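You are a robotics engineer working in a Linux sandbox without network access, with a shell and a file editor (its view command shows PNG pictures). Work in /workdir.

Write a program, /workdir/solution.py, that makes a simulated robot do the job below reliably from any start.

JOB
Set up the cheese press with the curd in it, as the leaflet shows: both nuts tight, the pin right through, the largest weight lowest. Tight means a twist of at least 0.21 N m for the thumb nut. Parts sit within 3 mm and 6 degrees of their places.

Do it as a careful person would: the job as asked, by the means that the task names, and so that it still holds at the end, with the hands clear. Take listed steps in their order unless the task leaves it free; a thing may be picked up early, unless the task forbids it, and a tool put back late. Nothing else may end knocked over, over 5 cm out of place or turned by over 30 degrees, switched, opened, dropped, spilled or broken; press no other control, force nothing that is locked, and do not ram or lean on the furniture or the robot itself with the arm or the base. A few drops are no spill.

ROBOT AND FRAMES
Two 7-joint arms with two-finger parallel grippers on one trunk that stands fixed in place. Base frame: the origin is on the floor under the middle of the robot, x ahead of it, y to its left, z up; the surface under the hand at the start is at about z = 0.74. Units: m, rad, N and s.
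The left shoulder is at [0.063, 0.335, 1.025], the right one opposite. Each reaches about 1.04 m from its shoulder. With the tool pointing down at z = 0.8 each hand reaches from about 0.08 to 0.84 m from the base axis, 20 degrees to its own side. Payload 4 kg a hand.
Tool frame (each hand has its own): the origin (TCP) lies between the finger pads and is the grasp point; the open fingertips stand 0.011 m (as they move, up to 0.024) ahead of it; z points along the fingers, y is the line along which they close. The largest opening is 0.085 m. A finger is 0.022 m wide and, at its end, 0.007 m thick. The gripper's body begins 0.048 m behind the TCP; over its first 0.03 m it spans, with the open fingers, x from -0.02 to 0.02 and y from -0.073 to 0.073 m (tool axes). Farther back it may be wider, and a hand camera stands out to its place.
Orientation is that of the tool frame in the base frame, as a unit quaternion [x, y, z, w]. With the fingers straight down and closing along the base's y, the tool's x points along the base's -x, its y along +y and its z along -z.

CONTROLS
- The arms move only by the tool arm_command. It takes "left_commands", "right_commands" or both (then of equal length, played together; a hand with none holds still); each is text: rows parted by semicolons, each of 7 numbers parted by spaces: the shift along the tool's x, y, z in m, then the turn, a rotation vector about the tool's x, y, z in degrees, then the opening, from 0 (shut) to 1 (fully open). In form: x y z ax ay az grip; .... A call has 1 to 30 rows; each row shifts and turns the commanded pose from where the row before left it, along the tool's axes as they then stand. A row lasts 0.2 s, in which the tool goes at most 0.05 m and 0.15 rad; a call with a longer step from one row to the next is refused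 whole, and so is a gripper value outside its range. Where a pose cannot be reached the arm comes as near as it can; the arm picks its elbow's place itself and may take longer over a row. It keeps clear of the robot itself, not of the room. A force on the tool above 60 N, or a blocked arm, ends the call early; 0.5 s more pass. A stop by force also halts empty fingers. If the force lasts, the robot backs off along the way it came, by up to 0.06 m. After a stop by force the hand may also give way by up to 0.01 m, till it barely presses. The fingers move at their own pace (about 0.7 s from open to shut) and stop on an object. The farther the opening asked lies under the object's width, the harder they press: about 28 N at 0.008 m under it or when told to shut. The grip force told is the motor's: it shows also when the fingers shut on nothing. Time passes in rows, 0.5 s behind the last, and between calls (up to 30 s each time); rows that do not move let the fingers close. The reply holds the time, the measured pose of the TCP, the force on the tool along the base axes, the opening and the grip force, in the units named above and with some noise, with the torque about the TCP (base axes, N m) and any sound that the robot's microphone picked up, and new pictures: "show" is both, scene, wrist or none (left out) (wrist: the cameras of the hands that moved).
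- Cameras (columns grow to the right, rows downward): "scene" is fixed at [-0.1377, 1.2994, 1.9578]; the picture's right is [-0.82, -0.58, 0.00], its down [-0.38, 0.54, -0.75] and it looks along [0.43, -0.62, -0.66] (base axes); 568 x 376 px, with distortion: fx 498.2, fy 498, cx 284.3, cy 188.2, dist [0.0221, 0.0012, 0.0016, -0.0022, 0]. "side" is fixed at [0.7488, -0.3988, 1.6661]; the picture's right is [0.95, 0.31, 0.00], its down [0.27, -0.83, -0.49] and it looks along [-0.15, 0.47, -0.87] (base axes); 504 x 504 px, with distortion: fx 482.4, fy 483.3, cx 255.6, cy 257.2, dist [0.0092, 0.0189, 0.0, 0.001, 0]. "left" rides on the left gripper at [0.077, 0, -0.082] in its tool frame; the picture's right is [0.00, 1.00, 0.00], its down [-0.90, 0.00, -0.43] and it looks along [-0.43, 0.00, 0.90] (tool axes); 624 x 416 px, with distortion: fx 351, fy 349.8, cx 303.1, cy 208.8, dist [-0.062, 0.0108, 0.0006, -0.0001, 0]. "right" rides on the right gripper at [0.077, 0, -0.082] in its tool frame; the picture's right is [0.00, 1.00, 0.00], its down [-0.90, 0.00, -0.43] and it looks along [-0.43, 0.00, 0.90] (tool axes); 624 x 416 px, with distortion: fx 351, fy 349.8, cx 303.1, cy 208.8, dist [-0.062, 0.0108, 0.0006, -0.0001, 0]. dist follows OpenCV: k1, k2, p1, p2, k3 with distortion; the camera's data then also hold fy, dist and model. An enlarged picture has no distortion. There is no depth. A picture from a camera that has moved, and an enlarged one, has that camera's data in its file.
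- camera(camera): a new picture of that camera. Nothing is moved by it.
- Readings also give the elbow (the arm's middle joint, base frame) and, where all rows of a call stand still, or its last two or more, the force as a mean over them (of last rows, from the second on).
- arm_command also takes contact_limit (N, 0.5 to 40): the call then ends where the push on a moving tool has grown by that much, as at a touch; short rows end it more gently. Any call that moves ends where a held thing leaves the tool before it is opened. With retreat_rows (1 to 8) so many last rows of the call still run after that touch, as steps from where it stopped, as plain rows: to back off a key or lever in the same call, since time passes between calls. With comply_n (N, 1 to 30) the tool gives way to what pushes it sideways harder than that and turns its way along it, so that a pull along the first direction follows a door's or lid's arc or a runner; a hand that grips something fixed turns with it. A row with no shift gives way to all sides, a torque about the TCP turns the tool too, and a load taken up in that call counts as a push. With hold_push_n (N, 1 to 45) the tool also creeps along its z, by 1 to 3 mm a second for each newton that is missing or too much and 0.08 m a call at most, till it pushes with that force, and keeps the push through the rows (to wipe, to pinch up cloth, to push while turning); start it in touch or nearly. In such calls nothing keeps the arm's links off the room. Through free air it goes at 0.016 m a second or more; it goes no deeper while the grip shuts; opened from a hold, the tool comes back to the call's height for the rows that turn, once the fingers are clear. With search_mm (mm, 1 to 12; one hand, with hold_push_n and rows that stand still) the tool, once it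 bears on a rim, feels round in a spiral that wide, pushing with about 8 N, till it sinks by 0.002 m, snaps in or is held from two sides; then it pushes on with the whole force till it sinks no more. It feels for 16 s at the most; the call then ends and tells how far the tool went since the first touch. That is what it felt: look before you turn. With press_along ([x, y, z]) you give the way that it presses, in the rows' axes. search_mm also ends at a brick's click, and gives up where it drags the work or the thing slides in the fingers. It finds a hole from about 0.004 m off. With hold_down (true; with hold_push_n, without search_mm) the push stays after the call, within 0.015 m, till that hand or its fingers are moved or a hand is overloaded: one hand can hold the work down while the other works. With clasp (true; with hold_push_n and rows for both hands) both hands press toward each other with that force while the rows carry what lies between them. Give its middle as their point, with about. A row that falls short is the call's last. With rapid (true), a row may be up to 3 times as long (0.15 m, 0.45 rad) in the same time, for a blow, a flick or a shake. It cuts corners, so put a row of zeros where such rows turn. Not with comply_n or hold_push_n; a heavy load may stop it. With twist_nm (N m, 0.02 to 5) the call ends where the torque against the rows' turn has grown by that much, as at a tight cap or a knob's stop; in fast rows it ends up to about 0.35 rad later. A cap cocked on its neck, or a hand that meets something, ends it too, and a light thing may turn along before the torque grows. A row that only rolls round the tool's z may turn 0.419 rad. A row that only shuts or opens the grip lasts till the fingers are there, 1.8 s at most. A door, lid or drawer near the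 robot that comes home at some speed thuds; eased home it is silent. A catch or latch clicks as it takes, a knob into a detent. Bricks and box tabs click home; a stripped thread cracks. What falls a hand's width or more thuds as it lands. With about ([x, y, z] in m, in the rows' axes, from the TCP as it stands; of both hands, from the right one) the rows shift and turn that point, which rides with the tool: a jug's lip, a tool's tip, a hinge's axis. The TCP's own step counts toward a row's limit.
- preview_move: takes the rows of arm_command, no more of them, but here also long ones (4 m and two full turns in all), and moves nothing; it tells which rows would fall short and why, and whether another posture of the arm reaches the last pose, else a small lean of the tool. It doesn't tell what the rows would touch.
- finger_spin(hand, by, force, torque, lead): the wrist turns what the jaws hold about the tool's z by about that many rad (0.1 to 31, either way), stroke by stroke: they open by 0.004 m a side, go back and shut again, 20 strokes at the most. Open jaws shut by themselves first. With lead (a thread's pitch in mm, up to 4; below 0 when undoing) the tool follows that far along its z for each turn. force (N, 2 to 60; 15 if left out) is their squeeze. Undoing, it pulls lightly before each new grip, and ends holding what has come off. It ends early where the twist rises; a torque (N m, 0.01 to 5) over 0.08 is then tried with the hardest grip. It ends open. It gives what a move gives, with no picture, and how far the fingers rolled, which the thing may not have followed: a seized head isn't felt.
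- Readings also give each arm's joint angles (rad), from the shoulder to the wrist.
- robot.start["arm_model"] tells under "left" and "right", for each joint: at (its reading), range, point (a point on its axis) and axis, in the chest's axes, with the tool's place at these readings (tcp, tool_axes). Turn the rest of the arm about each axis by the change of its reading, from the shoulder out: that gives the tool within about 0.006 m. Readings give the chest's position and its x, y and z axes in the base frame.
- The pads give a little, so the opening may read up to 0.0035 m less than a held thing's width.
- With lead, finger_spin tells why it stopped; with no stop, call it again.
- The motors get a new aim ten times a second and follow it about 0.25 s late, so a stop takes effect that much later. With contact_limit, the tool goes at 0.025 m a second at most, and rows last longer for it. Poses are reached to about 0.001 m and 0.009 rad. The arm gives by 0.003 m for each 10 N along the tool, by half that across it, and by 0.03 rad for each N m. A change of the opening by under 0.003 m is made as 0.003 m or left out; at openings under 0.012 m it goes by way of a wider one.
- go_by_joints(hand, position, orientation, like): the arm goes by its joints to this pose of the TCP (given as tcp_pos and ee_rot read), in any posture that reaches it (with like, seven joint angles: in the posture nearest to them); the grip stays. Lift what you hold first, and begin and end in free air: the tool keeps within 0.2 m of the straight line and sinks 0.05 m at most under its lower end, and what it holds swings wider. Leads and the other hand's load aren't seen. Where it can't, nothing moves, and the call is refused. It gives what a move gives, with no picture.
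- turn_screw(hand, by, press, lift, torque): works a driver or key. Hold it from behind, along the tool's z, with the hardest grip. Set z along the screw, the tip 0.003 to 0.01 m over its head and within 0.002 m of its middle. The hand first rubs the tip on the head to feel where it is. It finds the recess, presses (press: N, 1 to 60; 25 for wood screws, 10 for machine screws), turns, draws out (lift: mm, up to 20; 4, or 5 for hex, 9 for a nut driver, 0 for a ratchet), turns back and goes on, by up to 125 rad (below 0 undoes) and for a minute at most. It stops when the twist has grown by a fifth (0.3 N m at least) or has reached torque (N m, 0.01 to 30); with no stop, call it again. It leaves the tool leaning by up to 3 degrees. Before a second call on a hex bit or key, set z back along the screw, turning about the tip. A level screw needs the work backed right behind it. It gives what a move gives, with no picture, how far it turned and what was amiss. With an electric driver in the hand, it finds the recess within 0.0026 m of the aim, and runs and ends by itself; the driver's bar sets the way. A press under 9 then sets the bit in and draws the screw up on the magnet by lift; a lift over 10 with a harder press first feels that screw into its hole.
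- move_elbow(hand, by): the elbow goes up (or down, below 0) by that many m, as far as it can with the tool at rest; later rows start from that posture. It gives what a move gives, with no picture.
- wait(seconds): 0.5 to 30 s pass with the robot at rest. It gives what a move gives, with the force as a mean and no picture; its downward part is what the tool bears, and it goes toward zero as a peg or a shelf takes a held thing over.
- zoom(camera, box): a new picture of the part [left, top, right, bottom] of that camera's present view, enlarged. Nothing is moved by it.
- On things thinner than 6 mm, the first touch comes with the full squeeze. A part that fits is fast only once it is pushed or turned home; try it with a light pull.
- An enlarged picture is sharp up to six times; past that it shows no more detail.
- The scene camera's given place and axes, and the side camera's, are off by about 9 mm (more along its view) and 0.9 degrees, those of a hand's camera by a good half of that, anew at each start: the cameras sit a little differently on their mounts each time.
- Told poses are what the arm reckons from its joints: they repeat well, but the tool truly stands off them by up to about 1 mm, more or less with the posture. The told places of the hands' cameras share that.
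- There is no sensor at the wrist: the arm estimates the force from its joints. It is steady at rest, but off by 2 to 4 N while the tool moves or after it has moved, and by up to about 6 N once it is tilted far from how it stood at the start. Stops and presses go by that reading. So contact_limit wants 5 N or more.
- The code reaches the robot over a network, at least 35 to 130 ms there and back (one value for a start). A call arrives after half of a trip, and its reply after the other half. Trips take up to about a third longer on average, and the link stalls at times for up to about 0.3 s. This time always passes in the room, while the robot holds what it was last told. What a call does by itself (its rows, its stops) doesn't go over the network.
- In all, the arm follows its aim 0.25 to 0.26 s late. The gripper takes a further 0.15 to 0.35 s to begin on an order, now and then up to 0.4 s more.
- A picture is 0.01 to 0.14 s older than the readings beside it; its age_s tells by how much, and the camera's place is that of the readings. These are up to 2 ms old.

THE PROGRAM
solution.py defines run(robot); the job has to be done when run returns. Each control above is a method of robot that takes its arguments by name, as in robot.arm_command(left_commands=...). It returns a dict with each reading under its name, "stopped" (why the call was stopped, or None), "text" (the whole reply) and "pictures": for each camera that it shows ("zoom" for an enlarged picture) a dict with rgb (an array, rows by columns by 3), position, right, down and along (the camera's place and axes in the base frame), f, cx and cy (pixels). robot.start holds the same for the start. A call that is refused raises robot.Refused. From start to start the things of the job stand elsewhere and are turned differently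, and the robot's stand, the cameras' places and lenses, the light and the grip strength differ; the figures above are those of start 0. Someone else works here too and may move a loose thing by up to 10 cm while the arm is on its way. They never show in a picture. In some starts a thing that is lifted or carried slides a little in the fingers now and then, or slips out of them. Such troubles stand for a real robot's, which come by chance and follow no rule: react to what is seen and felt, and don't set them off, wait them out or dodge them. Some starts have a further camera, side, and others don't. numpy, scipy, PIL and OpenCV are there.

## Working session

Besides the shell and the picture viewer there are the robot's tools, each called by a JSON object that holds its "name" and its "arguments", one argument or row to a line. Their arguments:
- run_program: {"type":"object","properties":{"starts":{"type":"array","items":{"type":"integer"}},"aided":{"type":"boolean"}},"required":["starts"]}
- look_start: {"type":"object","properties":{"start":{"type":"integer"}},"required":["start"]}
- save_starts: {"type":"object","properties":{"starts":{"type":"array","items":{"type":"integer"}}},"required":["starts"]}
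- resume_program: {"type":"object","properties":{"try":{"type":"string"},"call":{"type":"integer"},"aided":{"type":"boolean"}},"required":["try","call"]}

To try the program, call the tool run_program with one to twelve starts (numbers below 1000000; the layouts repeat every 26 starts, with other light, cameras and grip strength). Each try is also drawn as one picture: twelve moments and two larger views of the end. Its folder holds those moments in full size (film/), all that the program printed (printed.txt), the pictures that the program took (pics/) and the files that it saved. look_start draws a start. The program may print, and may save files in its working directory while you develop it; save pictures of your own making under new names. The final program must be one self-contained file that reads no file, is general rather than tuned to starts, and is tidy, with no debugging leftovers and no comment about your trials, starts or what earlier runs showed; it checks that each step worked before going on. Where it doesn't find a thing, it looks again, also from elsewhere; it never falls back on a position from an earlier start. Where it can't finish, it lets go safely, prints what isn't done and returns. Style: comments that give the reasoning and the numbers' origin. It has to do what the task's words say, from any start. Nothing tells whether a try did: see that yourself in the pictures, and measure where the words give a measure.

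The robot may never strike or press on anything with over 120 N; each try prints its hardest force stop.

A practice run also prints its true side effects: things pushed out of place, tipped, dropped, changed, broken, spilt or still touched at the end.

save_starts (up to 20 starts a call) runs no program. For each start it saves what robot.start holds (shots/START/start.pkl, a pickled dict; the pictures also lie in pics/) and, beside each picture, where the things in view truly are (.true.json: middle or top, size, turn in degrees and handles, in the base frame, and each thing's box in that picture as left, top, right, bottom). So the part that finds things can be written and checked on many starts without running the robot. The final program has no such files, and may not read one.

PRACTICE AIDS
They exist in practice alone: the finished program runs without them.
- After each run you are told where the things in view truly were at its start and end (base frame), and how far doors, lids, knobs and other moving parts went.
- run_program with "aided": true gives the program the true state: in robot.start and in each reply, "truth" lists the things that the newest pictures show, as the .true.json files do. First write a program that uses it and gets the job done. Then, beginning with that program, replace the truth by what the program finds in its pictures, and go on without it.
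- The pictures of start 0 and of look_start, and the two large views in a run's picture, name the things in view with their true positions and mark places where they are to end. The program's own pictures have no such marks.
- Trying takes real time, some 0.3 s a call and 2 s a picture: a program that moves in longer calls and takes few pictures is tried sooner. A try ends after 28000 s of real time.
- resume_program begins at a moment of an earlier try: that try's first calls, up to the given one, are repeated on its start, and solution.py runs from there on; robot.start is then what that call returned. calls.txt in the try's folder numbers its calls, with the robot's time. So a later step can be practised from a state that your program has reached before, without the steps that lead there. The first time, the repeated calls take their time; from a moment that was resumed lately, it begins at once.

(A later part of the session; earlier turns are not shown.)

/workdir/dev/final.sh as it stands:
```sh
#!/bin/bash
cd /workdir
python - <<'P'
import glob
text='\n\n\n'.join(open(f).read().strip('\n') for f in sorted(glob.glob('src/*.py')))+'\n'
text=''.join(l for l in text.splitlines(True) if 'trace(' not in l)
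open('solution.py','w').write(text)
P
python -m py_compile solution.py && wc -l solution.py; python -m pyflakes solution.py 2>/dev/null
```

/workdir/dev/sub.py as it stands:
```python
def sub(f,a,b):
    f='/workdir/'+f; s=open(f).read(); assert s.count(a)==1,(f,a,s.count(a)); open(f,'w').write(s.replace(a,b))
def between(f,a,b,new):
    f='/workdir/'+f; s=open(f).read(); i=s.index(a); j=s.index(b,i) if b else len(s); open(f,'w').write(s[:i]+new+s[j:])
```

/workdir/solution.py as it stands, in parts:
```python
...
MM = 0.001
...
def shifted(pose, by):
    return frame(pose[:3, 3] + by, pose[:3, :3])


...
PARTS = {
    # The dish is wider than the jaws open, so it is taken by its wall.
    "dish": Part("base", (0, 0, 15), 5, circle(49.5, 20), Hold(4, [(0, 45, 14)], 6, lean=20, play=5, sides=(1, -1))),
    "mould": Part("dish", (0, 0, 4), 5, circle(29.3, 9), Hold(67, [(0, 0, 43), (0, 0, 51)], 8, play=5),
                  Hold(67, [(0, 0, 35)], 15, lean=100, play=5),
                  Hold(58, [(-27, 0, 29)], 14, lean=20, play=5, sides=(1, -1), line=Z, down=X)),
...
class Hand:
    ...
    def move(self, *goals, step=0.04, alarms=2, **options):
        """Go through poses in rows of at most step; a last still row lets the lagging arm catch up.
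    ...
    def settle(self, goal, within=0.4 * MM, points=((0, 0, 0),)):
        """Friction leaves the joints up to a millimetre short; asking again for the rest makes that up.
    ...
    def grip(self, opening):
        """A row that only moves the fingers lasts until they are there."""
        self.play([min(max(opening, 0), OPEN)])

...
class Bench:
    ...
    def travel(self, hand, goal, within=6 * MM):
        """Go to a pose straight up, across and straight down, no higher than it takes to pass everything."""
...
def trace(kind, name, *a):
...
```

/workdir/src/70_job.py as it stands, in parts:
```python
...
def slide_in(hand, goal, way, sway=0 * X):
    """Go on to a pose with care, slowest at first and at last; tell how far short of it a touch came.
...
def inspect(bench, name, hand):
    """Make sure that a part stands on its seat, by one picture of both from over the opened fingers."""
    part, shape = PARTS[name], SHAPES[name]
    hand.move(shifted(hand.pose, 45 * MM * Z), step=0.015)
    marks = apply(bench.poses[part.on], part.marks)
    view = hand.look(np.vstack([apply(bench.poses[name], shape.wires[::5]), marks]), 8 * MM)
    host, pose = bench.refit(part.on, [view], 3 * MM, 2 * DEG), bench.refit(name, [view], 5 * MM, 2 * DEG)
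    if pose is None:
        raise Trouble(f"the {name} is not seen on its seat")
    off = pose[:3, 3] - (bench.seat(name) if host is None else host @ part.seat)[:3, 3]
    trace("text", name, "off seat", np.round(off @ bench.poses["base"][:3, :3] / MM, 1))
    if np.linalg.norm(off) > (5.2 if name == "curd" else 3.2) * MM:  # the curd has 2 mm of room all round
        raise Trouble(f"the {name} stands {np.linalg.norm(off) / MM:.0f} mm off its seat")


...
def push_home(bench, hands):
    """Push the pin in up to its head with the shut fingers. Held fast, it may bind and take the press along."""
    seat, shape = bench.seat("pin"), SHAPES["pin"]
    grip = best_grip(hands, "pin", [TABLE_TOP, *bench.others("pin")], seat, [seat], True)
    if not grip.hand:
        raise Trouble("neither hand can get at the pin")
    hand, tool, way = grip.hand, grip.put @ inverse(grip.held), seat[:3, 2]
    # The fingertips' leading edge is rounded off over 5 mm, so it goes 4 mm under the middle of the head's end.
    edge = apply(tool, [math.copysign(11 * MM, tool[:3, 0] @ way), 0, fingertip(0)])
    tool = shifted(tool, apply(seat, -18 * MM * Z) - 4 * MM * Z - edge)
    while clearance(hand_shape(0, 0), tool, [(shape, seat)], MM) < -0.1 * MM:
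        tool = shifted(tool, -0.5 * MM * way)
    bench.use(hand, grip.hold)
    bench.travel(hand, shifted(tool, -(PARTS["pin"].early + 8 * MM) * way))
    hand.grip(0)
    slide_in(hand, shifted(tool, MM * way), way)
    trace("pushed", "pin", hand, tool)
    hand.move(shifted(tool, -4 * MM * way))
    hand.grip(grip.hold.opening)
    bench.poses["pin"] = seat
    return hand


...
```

```bash
cd /workdir && python - <<'P'
exec(open('dev/sub.py').read())
f='src/70_job.py'
sub(f,'''    bench.travel(hand, shifted(tool, -(PARTS["pin"].early + 8 * MM) * way))
    hand.grip(0)
    slide_in(hand, shifted(tool, MM * way), way)
''','''    before = shifted(tool, -(PARTS["pin"].early + 8 * MM) * way)
    bench.travel(hand, before)
    hand.grip(0)
    hand.settle(before)
    # The force reading swings by up to 8 N as the arm sets off sideways, so the limit lies above that.
    hand.move(shifted(tool, 1.5 * MM * way), step=2 * MM, contact_limit=14)
''')
sub(f,'''    trace("text", name, "off seat", np.round(off @ bench.poses["base"][:3, :3] / MM, 1))
''','''    trace("text", name, "off seat", np.round(off @ bench.poses["base"][:3, :3] / MM, 1))
    if name == "pin":  # its height shows poorly from above, and the holes set it anyway
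        off[2] = 0
''')
P
dev/final.sh; cp -r src /tmp/src_bak8; cp solution.py /tmp/final_v2.py
```

```text
2019 solution.py
```

{"name": "run_program", "arguments": {
  "starts": [154,151,127]
}}

```text
start 154: the program ran to its end; ended at 1239 s after 596 calls; force stops 0; side effects: none; picture: runs/055_start154/film.png
truly, at the start (base frame, m): cheese press base middle [0.734, 0.009, 0.812], turned 101.0 degrees; whey dish middle [0.55, 0.351, 0.749], turned 79.0 degrees; cheese mould middle [0.865, 0.419, 0.769], turned -90.0 degrees; round of curd middle [0.764, 0.256, 0.766], turned -87.0 degrees; wooden follower middle [0.756, 0.386, 0.754], turned -70.0 degrees; head rail middle [0.527, 0.042, 0.772], turned -89.0 degrees; press plunger middle [0.463, -0.29, 0.771], turned 19.0 degrees; press arm middle [0.602, 0.0, 0.769], turned -92.0 degrees; pivot pin middle [0.654, -0.238, 0.747], turned 49.0 degrees; large iron weight middle [0.61, -0.371, 0.746], turned -127.0 degrees; middle iron weight middle [0.51, -0.207, 0.746], turned 79.0 degrees; small iron weight middle [0.532, -0.358, 0.746], turned 115.0 degrees; thumb nut middle [0.477, 0.187, 0.747], turned 72.0 degrees; thumb nut middle [0.493, -0.129, 0.747], turned 117.0 degrees; curd saucer middle [0.764, 0.256, 0.747], turned -87.0 degrees; pin holder middle [0.752, -0.26, 0.753], turned -90.0 degrees
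truly, at the end (base frame, m): cheese press base middle [0.735, 0.01, 0.812], turned 101.0 degrees; whey dish middle [0.739, -0.01, 0.764], turned 40.0 degrees; cheese mould middle [0.739, -0.011, 0.788], turned -125.0 degrees; round of curd middle [0.738, -0.013, 0.785], turned -105.0 degrees; wooden follower middle [0.739, -0.011, 0.82], turned -105.0 degrees; head rail middle [0.744, -0.036, 0.887], turned 100.0 degrees; press plunger middle [0.739, -0.01, 0.864], turned 45.0 degrees; press arm middle [0.735, 0.011, 0.924], turned 100.0 degrees; pivot pin middle [0.766, -0.123, 0.909], turned 101.0 degrees; large iron weight middle [0.713, 0.14, 0.91], turned -86.0 degrees; middle iron weight middle [0.712, 0.14, 0.923], turned 119.0 degrees; small iron weight middle [0.712, 0.14, 0.935], turned 160.0 degrees; thumb nut middle [0.727, 0.053, 0.876], turned 59.0 degrees; thumb nut middle [0.75, -0.073, 0.876], turned 79.0 degrees
the first nut is not where it was; looking again
the arm does not lie at the back of its fork; looking again
the cheese press is set up

start 151: the program ran to its end; ended at 1157 s after 583 calls; force stops 0; side effects: none; picture: runs/055_start151/film.png
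truly, at the start (base frame, m): cheese press base middle [0.721, 0.107, 0.812], turned -98.0 degrees; whey dish middle [0.601, 0.407, 0.749], turned 69.0 degrees; cheese mould middle [0.596, 0.526, 0.769], turned -165.0 degrees; round of curd middle [0.743, 0.359, 0.766], turned -100.0 degrees; wooden follower middle [0.732, 0.487, 0.754], turned -90.0 degrees; head rail middle [0.52, 0.195, 0.772], turned 85.0 degrees; press plunger middle [0.657, -0.106, 0.771], turned 33.0 degrees; press arm middle [0.594, 0.106, 0.769], turned -86.0 degrees; pivot pin middle [0.658, -0.17, 0.747], turned -11.0 degrees; large iron weight middle [0.721, -0.388, 0.746], turned 105.0 degrees; middle iron weight middle [0.597, -0.148, 0.746], turned -13.0 degrees; small iron weight middle [0.579, -0.216, 0.746], turned 55.0 degrees; thumb nut middle [0.492, 0.352, 0.747], turned -14.0 degrees; thumb nut middle [0.472, -0.022, 0.747], turned 51.0 degrees
truly, at the end (base frame, m): cheese press base middle [0.727, 0.107, 0.812], turned -101.0 degrees; whey dish middle [0.731, 0.127, 0.764], turned 42.0 degrees; cheese mould middle [0.732, 0.127, 0.788], turned 153.0 degrees; round of curd middle [0.733, 0.125, 0.785], turned -127.0 degrees; wooden follower middle [0.732, 0.127, 0.82], turned -97.0 degrees; head rail middle [0.736, 0.153, 0.887], turned -101.0 degrees; press plunger middle [0.731, 0.127, 0.864], turned 52.0 degrees; press arm middle [0.724, 0.107, 0.924], turned -102.0 degrees; pivot pin middle [0.731, 0.246, 0.906], turned -102.0 degrees; large iron weight middle [0.697, -0.02, 0.909], turned 144.0 degrees; middle iron weight middle [0.696, -0.021, 0.922], turned -13.0 degrees; small iron weight middle [0.696, -0.021, 0.934], turned 61.0 degrees; thumb nut middle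 [0.743, 0.19, 0.876], turned -66.0 degrees; thumb nut middle [0.719, 0.064, 0.876], turned 48.0 degrees
the dish is not where it was; looking again
the left hand lost what it held; looking again
the cheese press is set up

start 127: the program ran to its end; ended at 1135 s after 580 calls; force stops 0; side effects: none; picture: runs/055_start127/film.png
truly, at the start (base frame, m): cheese press base middle [0.646, -0.052, 0.812], turned -82.0 degrees; whey dish middle [0.471, 0.255, 0.749], turned -103.0 degrees; cheese mould middle [0.424, 0.391, 0.769], turned -116.0 degrees; round of curd middle [0.681, 0.244, 0.766], turned -103.0 degrees; wooden follower middle [0.637, 0.445, 0.754], turned 128.0 degrees; head rail middle [0.393, -0.039, 0.772], turned -104.0 degrees; press plunger middle [0.611, -0.412, 0.771], turned -151.0 degrees; press arm middle [0.488, -0.029, 0.769], turned -91.0 degrees; pivot pin middle [0.755, -0.361, 0.747], turned -113.0 degrees; large iron weight middle [0.719, -0.398, 0.746], turned -82.0 degrees; middle iron weight middle [0.449, -0.273, 0.746], turned 106.0 degrees; small iron weight middle [0.492, -0.401, 0.746], turned -109.0 degrees; thumb nut middle [0.405, 0.14, 0.747], turned -98.0 degrees; thumb nut middle [0.395, -0.199, 0.747], turned 90.0 degrees; pin holder middle [0.652, -0.31, 0.753], turned -90.0 degrees; curd saucer middle [0.681, 0.244, 0.747], turned -103.0 degrees
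truly, at the end (base frame, m): cheese press base middle [0.652, -0.049, 0.812], turned -84.0 degrees; whey dish middle [0.65, -0.03, 0.764], turned -141.0 degrees; cheese mould middle [0.651, -0.03, 0.788], turned -175.0 degrees; wooden follower middle [0.65, -0.029, 0.82], turned 89.0 degrees; head rail middle [0.648, -0.002, 0.887], turned -85.0 degrees; press plunger middle [0.65, -0.028, 0.864], turned -126.0 degrees; press arm middle [0.652, -0.049, 0.924], turned -85.0 degrees; pivot pin middle [0.636, 0.087, 0.909], turned -85.0 degrees; large iron weight middle [0.663, -0.178, 0.91], turned -63.0 degrees; middle iron weight middle [0.663, -0.18, 0.923], turned 110.0 degrees; small iron weight middle [0.663, -0.18, 0.935], turned -91.0 degrees; thumb nut middle [0.644, 0.035, 0.876], turned -116.0 degrees; thumb nut middle [0.656, -0.093, 0.876], turned 77.0 degrees; pin holder middle [0.652, -0.31, 0.753], turned -90.0 degrees
the mould is not where it was; looking again
the left hand lost what it held; looking again
the first nut stuck short of its seat
the pin stuck short of its seat
the cheese press is set up
```

```bash
cd /workdir && cmp solution.py /tmp/final_v2.py && ls runs | tail -4
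```

```text
054_start33
055_start127
055_start151
055_start154
```

View /workdir/runs/055_start151/film.png

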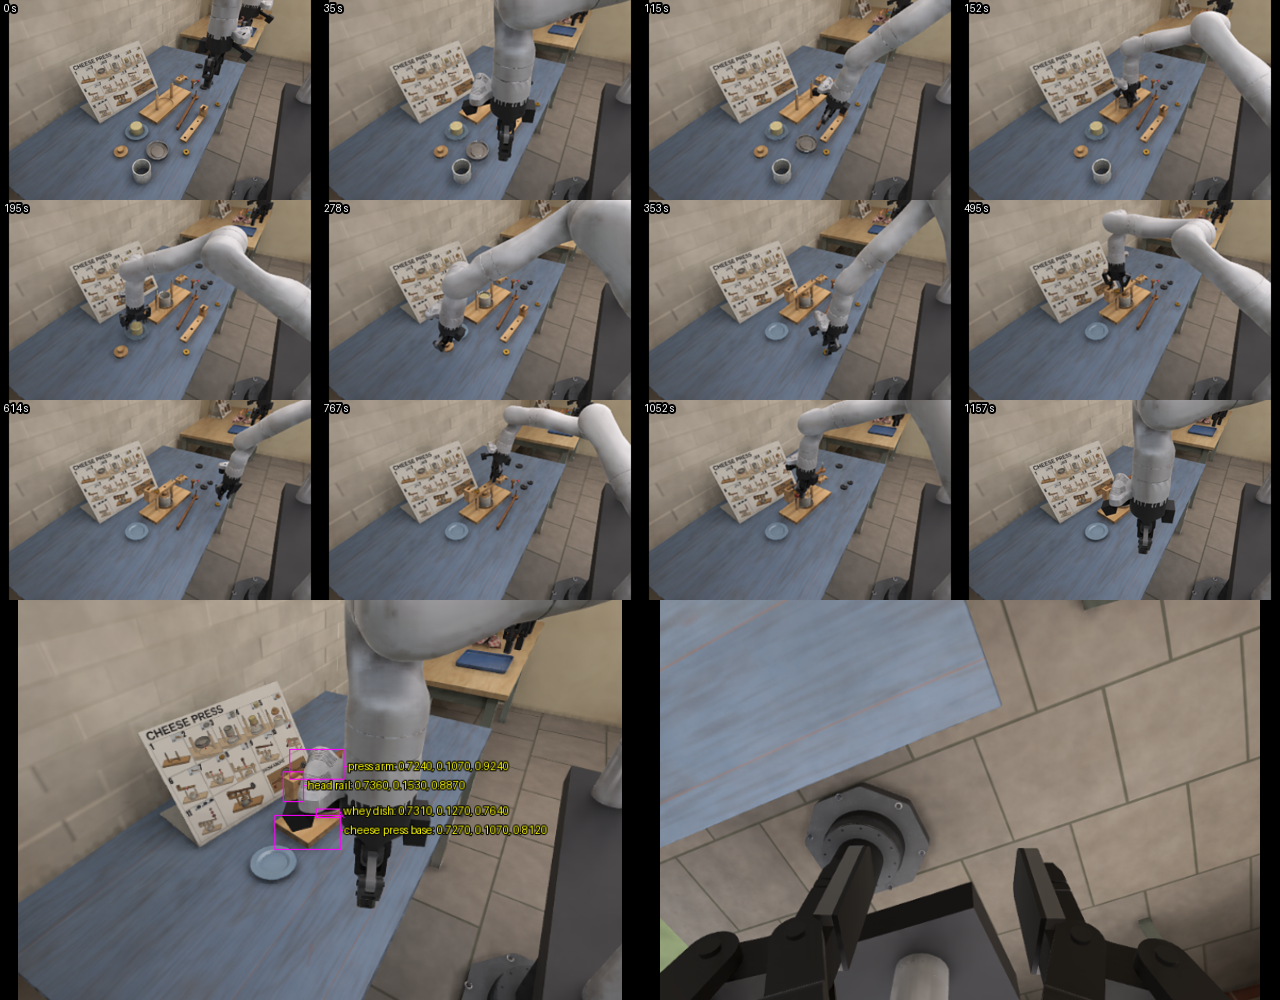

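```bash
cd /workdir && cat dev/pp.py; ls runs/055_start151/pics | tail -70 | tr '\n' ' '; echo; tail -130 runs/055_start151/calls.txt | cut -c1-230
```

```text
import sys,glob,cv2,numpy as np
run=glob.glob(f'/workdir/runs/{sys.argv[1]}*')[0]; a,b=int(sys.argv[2]),int(sys.argv[3])
fs=[f for f in sorted(glob.glob(run+'/pics/*.png')) if a<=int(f.split('/')[-1][:3])<=b]
ims=[]
for f in fs:
    im=cv2.resize(cv2.imread(f),(250,167),interpolation=cv2.INTER_AREA); cv2.putText(im,f.split('/')[-1][:3],(3,14),0,.5,(0,0,255),2); ims.append(im)
while len(ims)%6: ims.append(ims[0]*0)
cv2.imwrite('/workdir/dev/v.png',np.vstack([np.hstack(ims[i:i+6]) for i in range(0,len(ims),6)])); print(len(fs))
515_zoom.json 515_zoom.png 517_zoom.json 517_zoom.png 522_zoom.json 522_zoom.png 529_zoom.json 529_zoom.png 531_zoom.json 531_zoom.png 533_zoom.json 533_zoom.png 536_zoom.json 536_zoom.png 538_zoom.json 538_zoom.png 543_zoom.json 543_zoom.png 545_zoom.json 545_zoom.png 547_left.json 547_left.png 549_left.json 549_left.png 551_left.json 551_left.png 553_left.json 553_left.png 555_left.json 555_left.png 557_zoom.json 557_zoom.png 571_zoom.json 571_zoom.png 575_zoom.json 575_zoom.png 577_zoom.json 577_zoom.png 582_zoom.json 582_zoom.png 584_zoom.json 584_zoom.png 589_zoom.json 589_zoom.png 592_zoom.json 592_zoom.png 595_zoom.json 595_zoom.png 597_zoom.json 597_zoom.png 603_zoom.json 603_zoom.png 605_zoom.json 605_zoom.png 608_zoom.json 608_zoom.png 611_zoom.json 611_zoom.png 614_zoom.json 614_zoom.png 616_zoom.json 616_zoom.png 621_zoom.json 621_zoom.png 623_zoom.json 623_zoom.png 628_zoom.json 628_zoom.png 631_zoom.json 631_zoom.png 
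454 930.7 s arm_command
455 932.4 s arm_command
456 933.8 s arm_command
457 935.2 s arm_command
458 936.4 s arm_command
459 938.5 s arm_command
460 938.5 s zoom
461 943.2 s arm_command
462 943.3 s zoom
463 945.0 s arm_command
464 945.1 s zoom
465 946.9 s arm_command
466 947.0 s zoom
467 967.7 s arm_command
468 971.6 s arm_command
469 971.7 s zoom
470 973.3 s arm_command
471 973.4 s zoom
472 975.8 s arm_command
473 977.2 s arm_command
474 978.8 s arm_command
475 983.1 s arm_command
476 983.2 s zoom
477 984.6 s arm_command
478 987.0 s arm_command
479 988.2 s arm_command
480 993.9 s arm_command
481 998.1 s arm_command
482 998.2 s zoom
483 999.8 s arm_command
484 999.9 s zoom
485 1001.6 s arm_command
486 1001.7 s zoom
487 1018.7 s arm_command
488 1021.2 s arm_command
489 1021.3 s zoom
490 1023.1 s arm_command
491 1023.2 s zoom
492 1025.9 s arm_command
493 1027.3 s arm_command
494 1028.9 s arm_command
495 1033.5 s arm_command
496 1033.7 s zoom
497 1036.2 s arm_command
498 1036.3 s zoom
499 1037.7 s arm_command
500 1037.8 s camera
501 1039.7 s arm_command
502 1039.8 s camera
503 1041.5 s arm_command
504 1041.6 s camera
505 1043.4 s arm_command
506 1043.5 s camera
507 1044.9 s arm_command
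508 1045.0 s camera
509 1046.2 s arm_command
510 1046.3 s zoom
511 1047.7 s arm_command
512 1048.6 s arm_command
513 1050.3 s arm_command
514 1051.7 s arm_command
515 1052.7 s arm_command
516 1053.7 s arm_command
517 1054.7 s arm_command
518 1055.7 s arm_command
519 1059.1 s arm_command
520 1060.1 s arm_command
521 1061.3 s arm_command
522 1062.9 s arm_command
523 1063.0 s zoom
524 1067.3 s arm_command
525 1068.7 s arm_command
526 1072.2 s arm_command
527 1072.3 s zoom
528 1074.1 s arm_command
529 1074.2 s zoom
530 1076.5 s arm_command
531 1077.7 s arm_command
532 1079.3 s arm_command
533 1084.1 s arm_command
534 1084.2 s zoom
535 1086.2 s arm_command
536 1086.3 s zoom
537 1087.8 s arm_command
538 1088.8 s arm_command
539 1089.8 s arm_command
540 1093.8 s arm_command
541 1093.9 s zoom
542 1095.5 s arm_command
543 1097.1 s arm_command
544 1097.2 s zoom
545 1099.0 s arm_command
546 1102.0 s arm_command
547 1102.1 s zoom
548 1103.9 s arm_command
549 1104.0 s zoom
550 1106.4 s arm_command
551 1107.8 s arm_command
552 1109.4 s arm_command
553 1113.1 s arm_command
554 1113.2 s zoom
555 1115.4 s arm_command
556 1115.5 s zoom
557 1117.0 s arm_command
558 1120.4 s arm_command
559 1120.5 s zoom
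560 1122.2 s arm_command
561 1123.8 s arm_command
562 1123.9 s zoom
563 1125.7 s arm_command
564 1128.8 s arm_command
565 1128.9 s zoom
566 1130.7 s arm_command
567 1130.8 s zoom
568 1133.2 s arm_command
569 1134.6 s arm_command
570 1136.2 s arm_command
571 1140.2 s arm_command
572 1140.3 s zoom
573 1142.4 s arm_command
574 1142.5 s zoom
575 1144.1 s arm_command
576 1145.1 s arm_command
577 1146.1 s arm_command
578 1148.9 s arm_command
579 1149.0 s zoom
580 1150.7 s arm_command
581 1152.1 s arm_command
582 1152.2 s zoom
583 1157.0 s arm_command
```

```bash
cd /workdir && python dev/pp.py 055_start151 540 600
```

```text
17
```

View /workdir/dev/v.png

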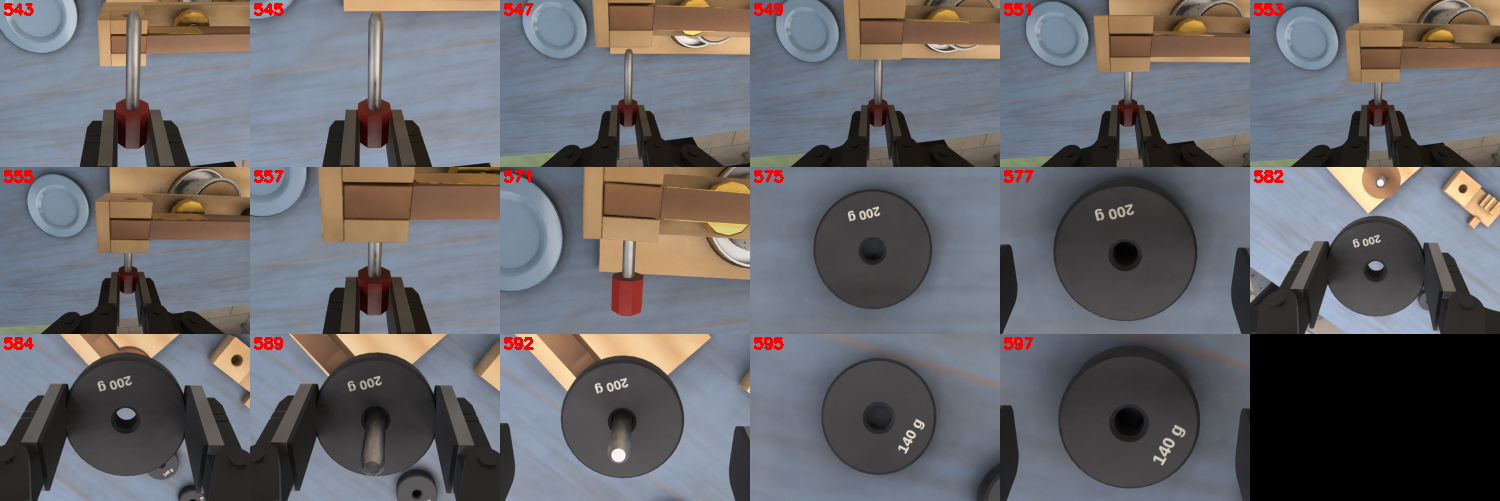

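```bash
cd /workdir && for s in 154 127; do ls runs/055_start$s/pics/*.png | tail -32 | xargs -n1 basename | tr '\n' ' '; echo; done; python - <<'P'
import cv2,glob,numpy as np
def g(s,k): 
    fs=sorted(glob.glob(f'runs/055_start{s}/pics/*.png')); f=fs[k]; im=cv2.resize(cv2.imread(f),(624,416)); cv2.putText(im,f'{s} '+f.split('/')[-1][:3],(3,18),0,.6,(0,0,255),2); return im
cv2.imwrite('dev/v.png',np.vstack([np.hstack([g(s,-20),g(s,-19)]) for s in (151,154,127)]))
P
```

```text
549_zoom.png 551_zoom.png 554_zoom.png 556_zoom.png 563_zoom.png 565_zoom.png 567_right.png 569_right.png 571_right.png 573_right.png 575_right.png 577_right.png 579_zoom.png 588_zoom.png 591_zoom.png 593_zoom.png 598_zoom.png 600_zoom.png 603_zoom.png 606_zoom.png 611_zoom.png 613_zoom.png 618_zoom.png 620_zoom.png 626_zoom.png 629_zoom.png 632_zoom.png 634_zoom.png 639_zoom.png 641_zoom.png 644_zoom.png 647_zoom.png 
530_zoom.png 534_left.png 536_left.png 538_left.png 541_zoom.png 543_zoom.png 545_left.png 547_left.png 549_left.png 551_left.png 553_left.png 555_left.png 557_zoom.png 571_zoom.png 575_zoom.png 577_zoom.png 582_zoom.png 584_zoom.png 588_zoom.png 591_zoom.png 594_zoom.png 596_zoom.png 601_zoom.png 604_zoom.png 607_zoom.png 610_zoom.png 613_zoom.png 615_zoom.png 620_zoom.png 622_zoom.png 625_zoom.png 628_zoom.png 
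```

View /workdir/dev/v.png

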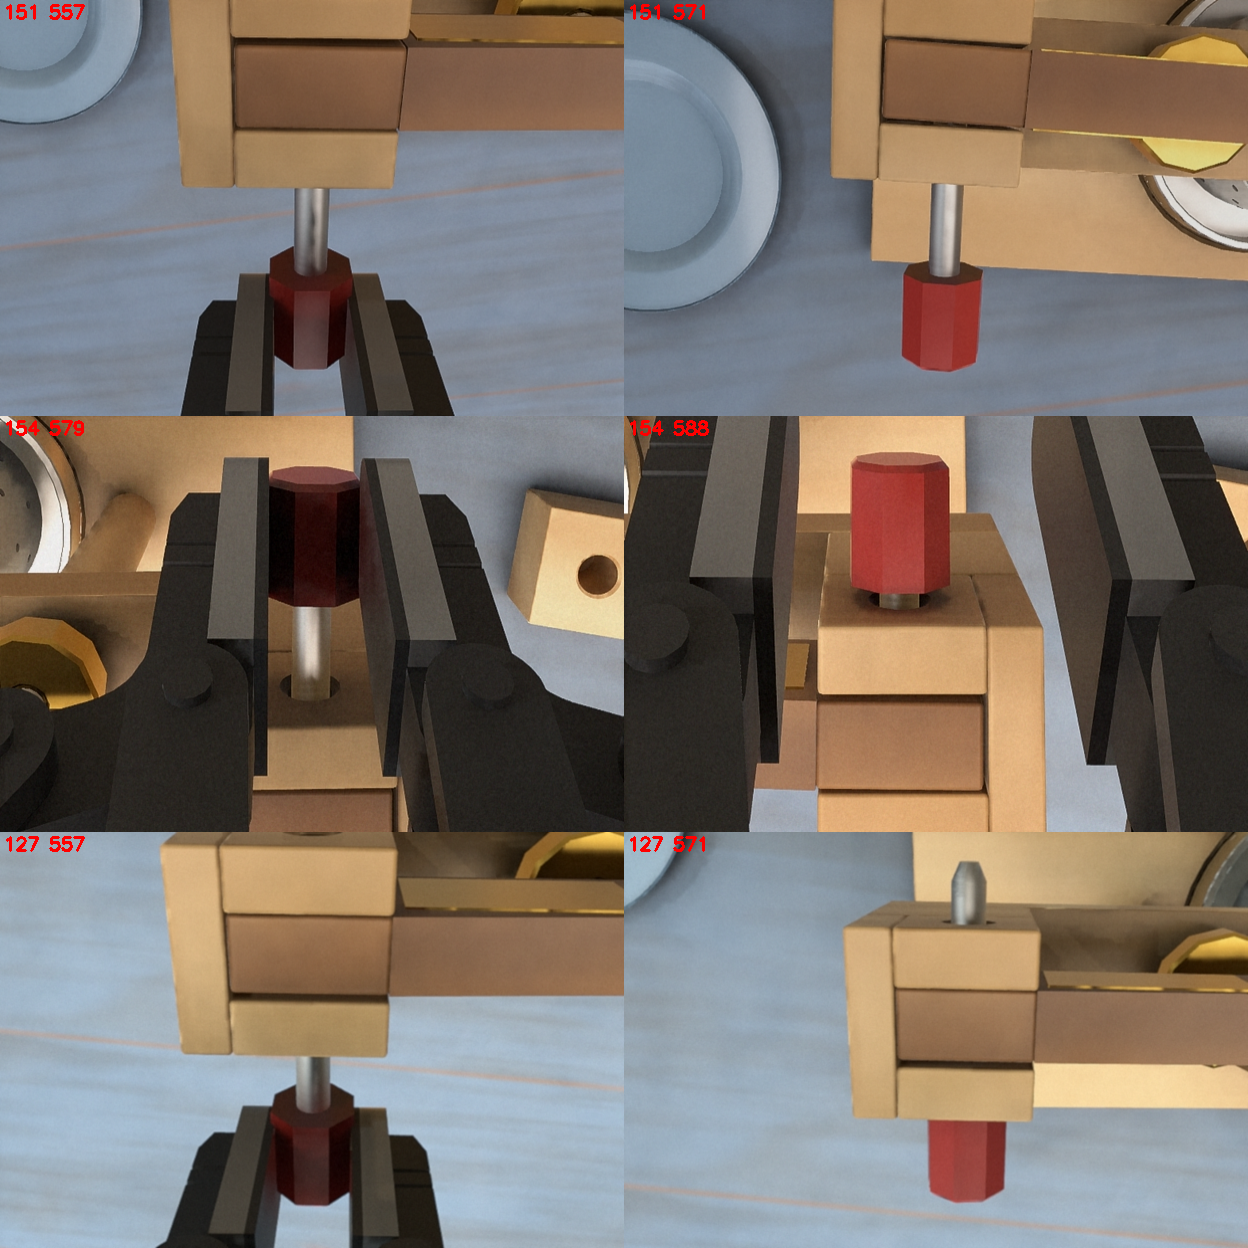

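```bash
cd /workdir && cat src/50_plan.py && sed -n 1,46p src/20_parts.py && sed -n 62,108p src/20_parts.py
```

```text
# ---------------------------------------------------------------- choosing a grip

TABLE_TOP = (Shape().box((300, 1200), (-750, 750), (-30, 0), edges=False), level(Z * TABLE))
OVER_POSTS = TABLE + 0.15  # a carried part has to clear the studs, which end 5 mm lower
LARGEST_LEAN = 56 * DEG  # beyond this the wrist comes down to the table

Grip = collections.namedtuple("Grip", "hand hold held take put cost")  # held: the part in the tool frame


def pinch(hold, spot, lean, side, floors=()):
    """The tool's pose in the part's frame, as deep as the fingertips may go.

    floors holds further pairs of a direction in the part's frame and how far they may pass the spot that way.
    """
    along = spin(hold.line * lean) @ hold.down
    across = np.cross(hold.line, along)
    if along @ hold.down > 0.3:
        floors = [(hold.down, hold.dip), *floors]

    def past(aside):
        def corner(down):  # how much lower than its middle the lowest corner of a fingertip is
            return 11 * MM * abs(across @ down) + (hold.opening / 2 + 7.5 * MM) * abs(hold.line @ down)

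        return min(12 * MM, *((dip - aside * (across @ down) - corner(down)) / max(along @ down, 0.3)
                              for down, dip in floors))

    reach = min(abs(across @ hold.down) * 14 * MM, hold.aside)
    aside = max(np.linspace(-reach, reach, 7), key=lambda aside: past(aside) - 0.1 * abs(aside))
    origin = spot + (past(aside) - fingertip(hold.width)) * along + aside * across
    return frame(origin, np.c_[side * across, side * hold.line, along])


def bite(shape, hold, tool):
    """How many square millimetres of a part come within 0.8 mm of the better placed pad."""
    face = np.array(list(itertools.product(np.arange(-10.5, 11), [0], -np.arange(0.5, 25)))) * MM
    pads = [face + (0, side * (hold.width / 2 - 0.8 * MM), fingertip(hold.width)) for side in (-1, 1)]
    return max((shape.distance(apply(tool, pad)) < 0).sum() for pad in pads)


def footings(shape, poses):
    """Poses of a part, grouped by what is down for them: that way in its frame, and how far it reaches that way."""
    groups = [poses] if upright(poses[0]) else [[pose] for pose in poses]
    return [(group, -group[0][2, :3], (shape.wires @ -group[0][2, :3]).max()) for group in groups]


def alike(name, pose):
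    """Poses of a part that cannot be told from this one; for a lying round part, those with y level."""
    if name not in ROUND:
        return [pose]
    if abs(pose[2, 2]) > 0.9:
        return [pose @ level(0, turn) for turn in np.arange(24) * 15 * DEG]
    return [pose @ level(0, math.atan2(-pose[2, 1], -pose[2, 0]) + turn) for turn in (0, math.pi)]


def crowding(tool, opening, others):
    """What it costs to bring the open hand to a pose from above; infinite where it would touch something."""
    shape = hand_shape(round(opening / MM), 2)
    # The higher poses keep it from under the rail and the arm.
    if any(clearance(shape, shifted(tool, rise * Z), others, 2 * MM) < 1.2 * MM for rise in (0, 0.04, 0.08, 0.12)):
        return math.inf
    # Lifted a little, the hand is clear of what lies under it and only its neighbours count.
    return 3 * (1 - clearance(shape, shifted(tool, 8 * MM * Z), others, 7 * MM) / (7 * MM)) ** 2


def best_grip(hands, name, others, start, goals, seated, limit=math.inf):
    """The hand and grip that take a part from where it lies to one of some poses at the least cost."""
    part, shape = PARTS[name], SHAPES[name]
    ways = [(hold, *way) for hold in part.holds[:1 if seated else None]
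            for way in itertools.product(enumerate(hold.spots), hold.leans, hold.sides)]
    options = []
    for feet, (hold, (rank, spot), lean, side) in itertools.product(
            itertools.product(footings(shape, alike(name, start)), footings(shape, goals)), ways):
        if min(down @ spin(hold.line * lean) @ hold.down for _, down, _ in feet) < math.cos(LARGEST_LEAN):
            continue
        # The fingertips stay 2.3 mm over what the part stands on, both before and after.
        tool = pinch(hold, spot, lean, side, [(down, reach - spot @ down - 2.3 * MM) for _, down, reach in feet])
        if bite(shape, hold, tool) < 25:
            continue
        shallow = max((spot - tool[:3, 3]) @ tool[:3, 2] - fingertip(hold.width), 0)  # the pads would ride up and off
        handicap = 0.4 * rank + part.holds.index(hold) + (shallow / (2 * MM)) ** 2
        for hand in hands:
            ends = [[(pose, *effort(hand, pose @ tool, way_out(part, pose, onto_seat))) for pose in poses]
                    for (poses, _, _), onto_seat in zip(feet, (False, seated))]
            takes, puts = ([end for end in side if end[1] < math.inf] for side in ends)
            for (take, take_cost, take_roll), (put, put_cost, put_roll) in itertools.product(takes, puts):
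                cost = take_cost + put_cost + handicap + 0.25 * (take_roll - put_roll) ** 2
                options.append((cost, hand, hold, tool, take, put))

    known = {}

    def crowded(pose, hold, tool, back=0 * Z):
        key = (id(pose), id(tool), back.any())
        if key not in known:
            known[key] = crowding(shifted(pose @ tool, back), hold.opening, [*others, (shape, shifted(pose, back))])
        return known[key]

    best = Grip(None, None, None, None, None, limit)
    for cost, hand, hold, tool, take, put in sorted(options, key=lambda option: option[0]):
        if cost >= best.cost:
            break
        cost += crowded(take, hold, tool)
        # The pads must not close on something else, such as the mould round the curd.
        if cost < best.cost and clearance(hand_shape(round(hold.width / MM), 0), take @ tool, others, MM) < -0.5 * MM:
            continue
        if cost < best.cost:
            cost += crowded(put, hold, tool, -put[:3, :3] @ part.way * part.early * seated)
        if cost < best.cost:
            best = Grip(hand, hold, inverse(tool), take, put, cost)
    return best


def way_out(part, pose, seated):
    """The shift from a part's place to the farthest point of its way there."""
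    if not seated:
        return 0.07 * Z
    back = -pose[:3, :3] @ part.way * (part.depth + 0.01)
    return back + Z * max(OVER_POSTS - pose[2, 3] - back[2], 0.015)


def effort(hand, tool, rise):
    """What a tool pose and the way to it cost an arm, and the roll that it asks."""
    if tool[2, 2] > -math.cos(LARGEST_LEAN):
        return math.inf, 0
    # With the camera on the upper side it looks down on the work and stays clear of the table.
    lean = math.acos(min(1.0, -tool[2, 2])) * (1 if tool[2, 0] > -0.01 else 1.4)
    cost = (lean / (20 * DEG)) ** 2 + max(hand.strain(tool), hand.strain(shifted(tool, rise)))
    return cost, hand.posture(tool).roll
# ---------------------------------------------------------------- parts

# All sizes are in millimetres, measured on close pictures of the parts. Each part's frame has z up
# from its underside as it stands in the finished press.

TABLE = 0.74


def base_shape():
    """Origin under the recess; the long end, over which the weights hang, is +x."""
    shape = Shape(2).box((-140, 180), (-60, 60), (0, 20)).ring((0, 0, 20), 49.5).ring((0, 0, 18.5), 48)
    for x in (-64, 64):
        shape.rod((20, 115), 9, at=(x, 0)).rod((115, 145), 4, at=(x, 0), bevel=(None, 0.5))
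    return shape


def rail_shape():
    """Origin under the plunger's hole; the fork is at -x."""
    end, back, front, slot, floor = -137, -129.2, -105.3, 6.75, 40.2
    shape = Shape().box((end, 82), (-16, 16), (0, 14), edges=False)
    shape.box((end, front), (-16, 16), (0, floor), edges=False).box((end, back), (-16, 16), (0, 65), edges=False)
    for side in (-1, 1):
        y, inner = side * 16, side * slot
        shape.box((end, front), (inner, y), (0, 65), edges=False)
        shape.line((end, y, 0), (82, y, 0), (82, y, 14), (front, y, 14), (front, y, 65), (end, y, 65), (end, y, 0))
        shape.line((front, y, 65), (front, inner, 65), (back, inner, 65), (back, 0, 65))
        shape.line((front, inner, 65), (front, inner, floor), (front, 0, floor))
        shape.ring((side * 64, 0, 14), 5.77).ring((-117.3, y, 53), 4.76, axis=1)
    for x, z in ((end, 0), (end, 65), (82, 0), (82, 14), (front, 14)):
        shape.line((x, -16, z), (x, 16, z))
    return shape.ring((0, 0, 14), 7.8)


def arm_shape():
    """Origin under the eye; it tapers toward the pan with its peg at +x."""
    shape = Shape().box((-11.5, 12.4), (-6, 6), (0, 24), edges=False).box((12.4, 267.5), (-6, 6), (0, 12), edges=False)
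    for share in (0.125, 0.375, 0.625, 0.875):
        shape.box((12.4, 12.4 + 223 * share), (-6, 6), (0, 24 - 12 * share), edges=False)
    for y in (-6, 6):
        shape.line((250, y, 0), (-11.5, y, 0), (-11.5, y, 24), (12.4, y, 24), (236, y, 12), (250, y, 12))
        shape.ring((0, y, 12), 4.77, axis=1)
    for x, z in ((-11.5, 0), (-11.5, 24), (12.4, 24)):
        shape.line((x, -6, z), (x, 6, z))
    return shape.rod((0, 12), 18, at=(267.5, 0)).rod((12, 58), 4, at=(267.5, 0), bevel=(None, 1.5))



def nut_shape():
    """A many-sided head on a collar. Its corners stand little over its flats, so it is drawn round."""
    shape = Shape(0.8).rod((4.8, 14), 13.7, bore=4.4, bevel=(0, 0.8)).rod((0, 4.8), 8, bore=4.4, bevel=(0, None))
    return shape.ring((0, 0, 14), 4.9).ring((0, 0, 0), 4.9)


def curd_shape(width=56):
    return Shape(1, width / 56).rod((0, 42), 28, bevel=(3, 3))


def weight_shape(radius):
    return Shape(1).rod((0, 12), radius, bore=4.75, bevel=(1.2, 1.2)).ring((0, 0, 12), 6.25).ring((0, 0, 10.5), 4.75)


def card_shape():
    """The leaflet, an A3 sheet on a board; origin at its lower edge, x up the sheet."""
    shape = Shape(4).box((0, 297), (-210, 210), (-10, 0), edges=False)
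    return shape.line((297, -210, 0), (0, -210, 0), (0, 210, 0), (297, 210, 0))


def holder_shape():
    """A wooden stand with a socket and a cradle for the pin. It is not needed, but is in the way."""
    shape = Shape().box((-50, -10), (-12, 28), (0, 26)).ring((-30, 8, 26), 7).box((-10, 50), (-12, 28), (0, 8))
    shape.box((10, 40), (6, 28), (8, 17)).box((19, 31), (-28, -12), (0, 12.5))
    return shape.box((17, 21), (6, 28), (17, 22)).box((29, 33), (6, 28), (17, 22))


SHAPES = {
    "leaflet": card_shape(),
    "holder": holder_shape(),
    "saucer": Shape(2).rod((0, 5), 45, edges=False).rod((5, 14), 55, bore=40, bevel=(None, 0)),
    "base": base_shape(),
    "dish": (Shape(1).rod((0, 18), 47, bore=44.4).ring((0, 0, 18), 44.4)
             .rod((4, 9), 29.3, bevel=(0, 2.2)).rod((0, 4), 44.4, edges=False)),
    "mould": Shape(1).rod((0, 58), 33.5, bore=30).ring((0, 0, 58), 31).ring((0, 0, 57), 30),
    "curd": curd_shape(),
    "follower": Shape(1).rod((0, 12), 29).rod((12, 28), 13, bevel=(0, 1)),
    "rail": rail_shape(),
    "first nut": nut_shape(),
    "second nut": nut_shape(),
    "plunger": Shape(1).rod((0, 48), 6, bevel=(0, None)).rod((48, 62), 12, bevel=(0, 1)),
    "arm": arm_shape(),
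    "pin": pin_shape(),
    "large weight": weight_shape(27),
    "middle weight": weight_shape(22.5),
    "small weight": weight_shape(18.5),
```

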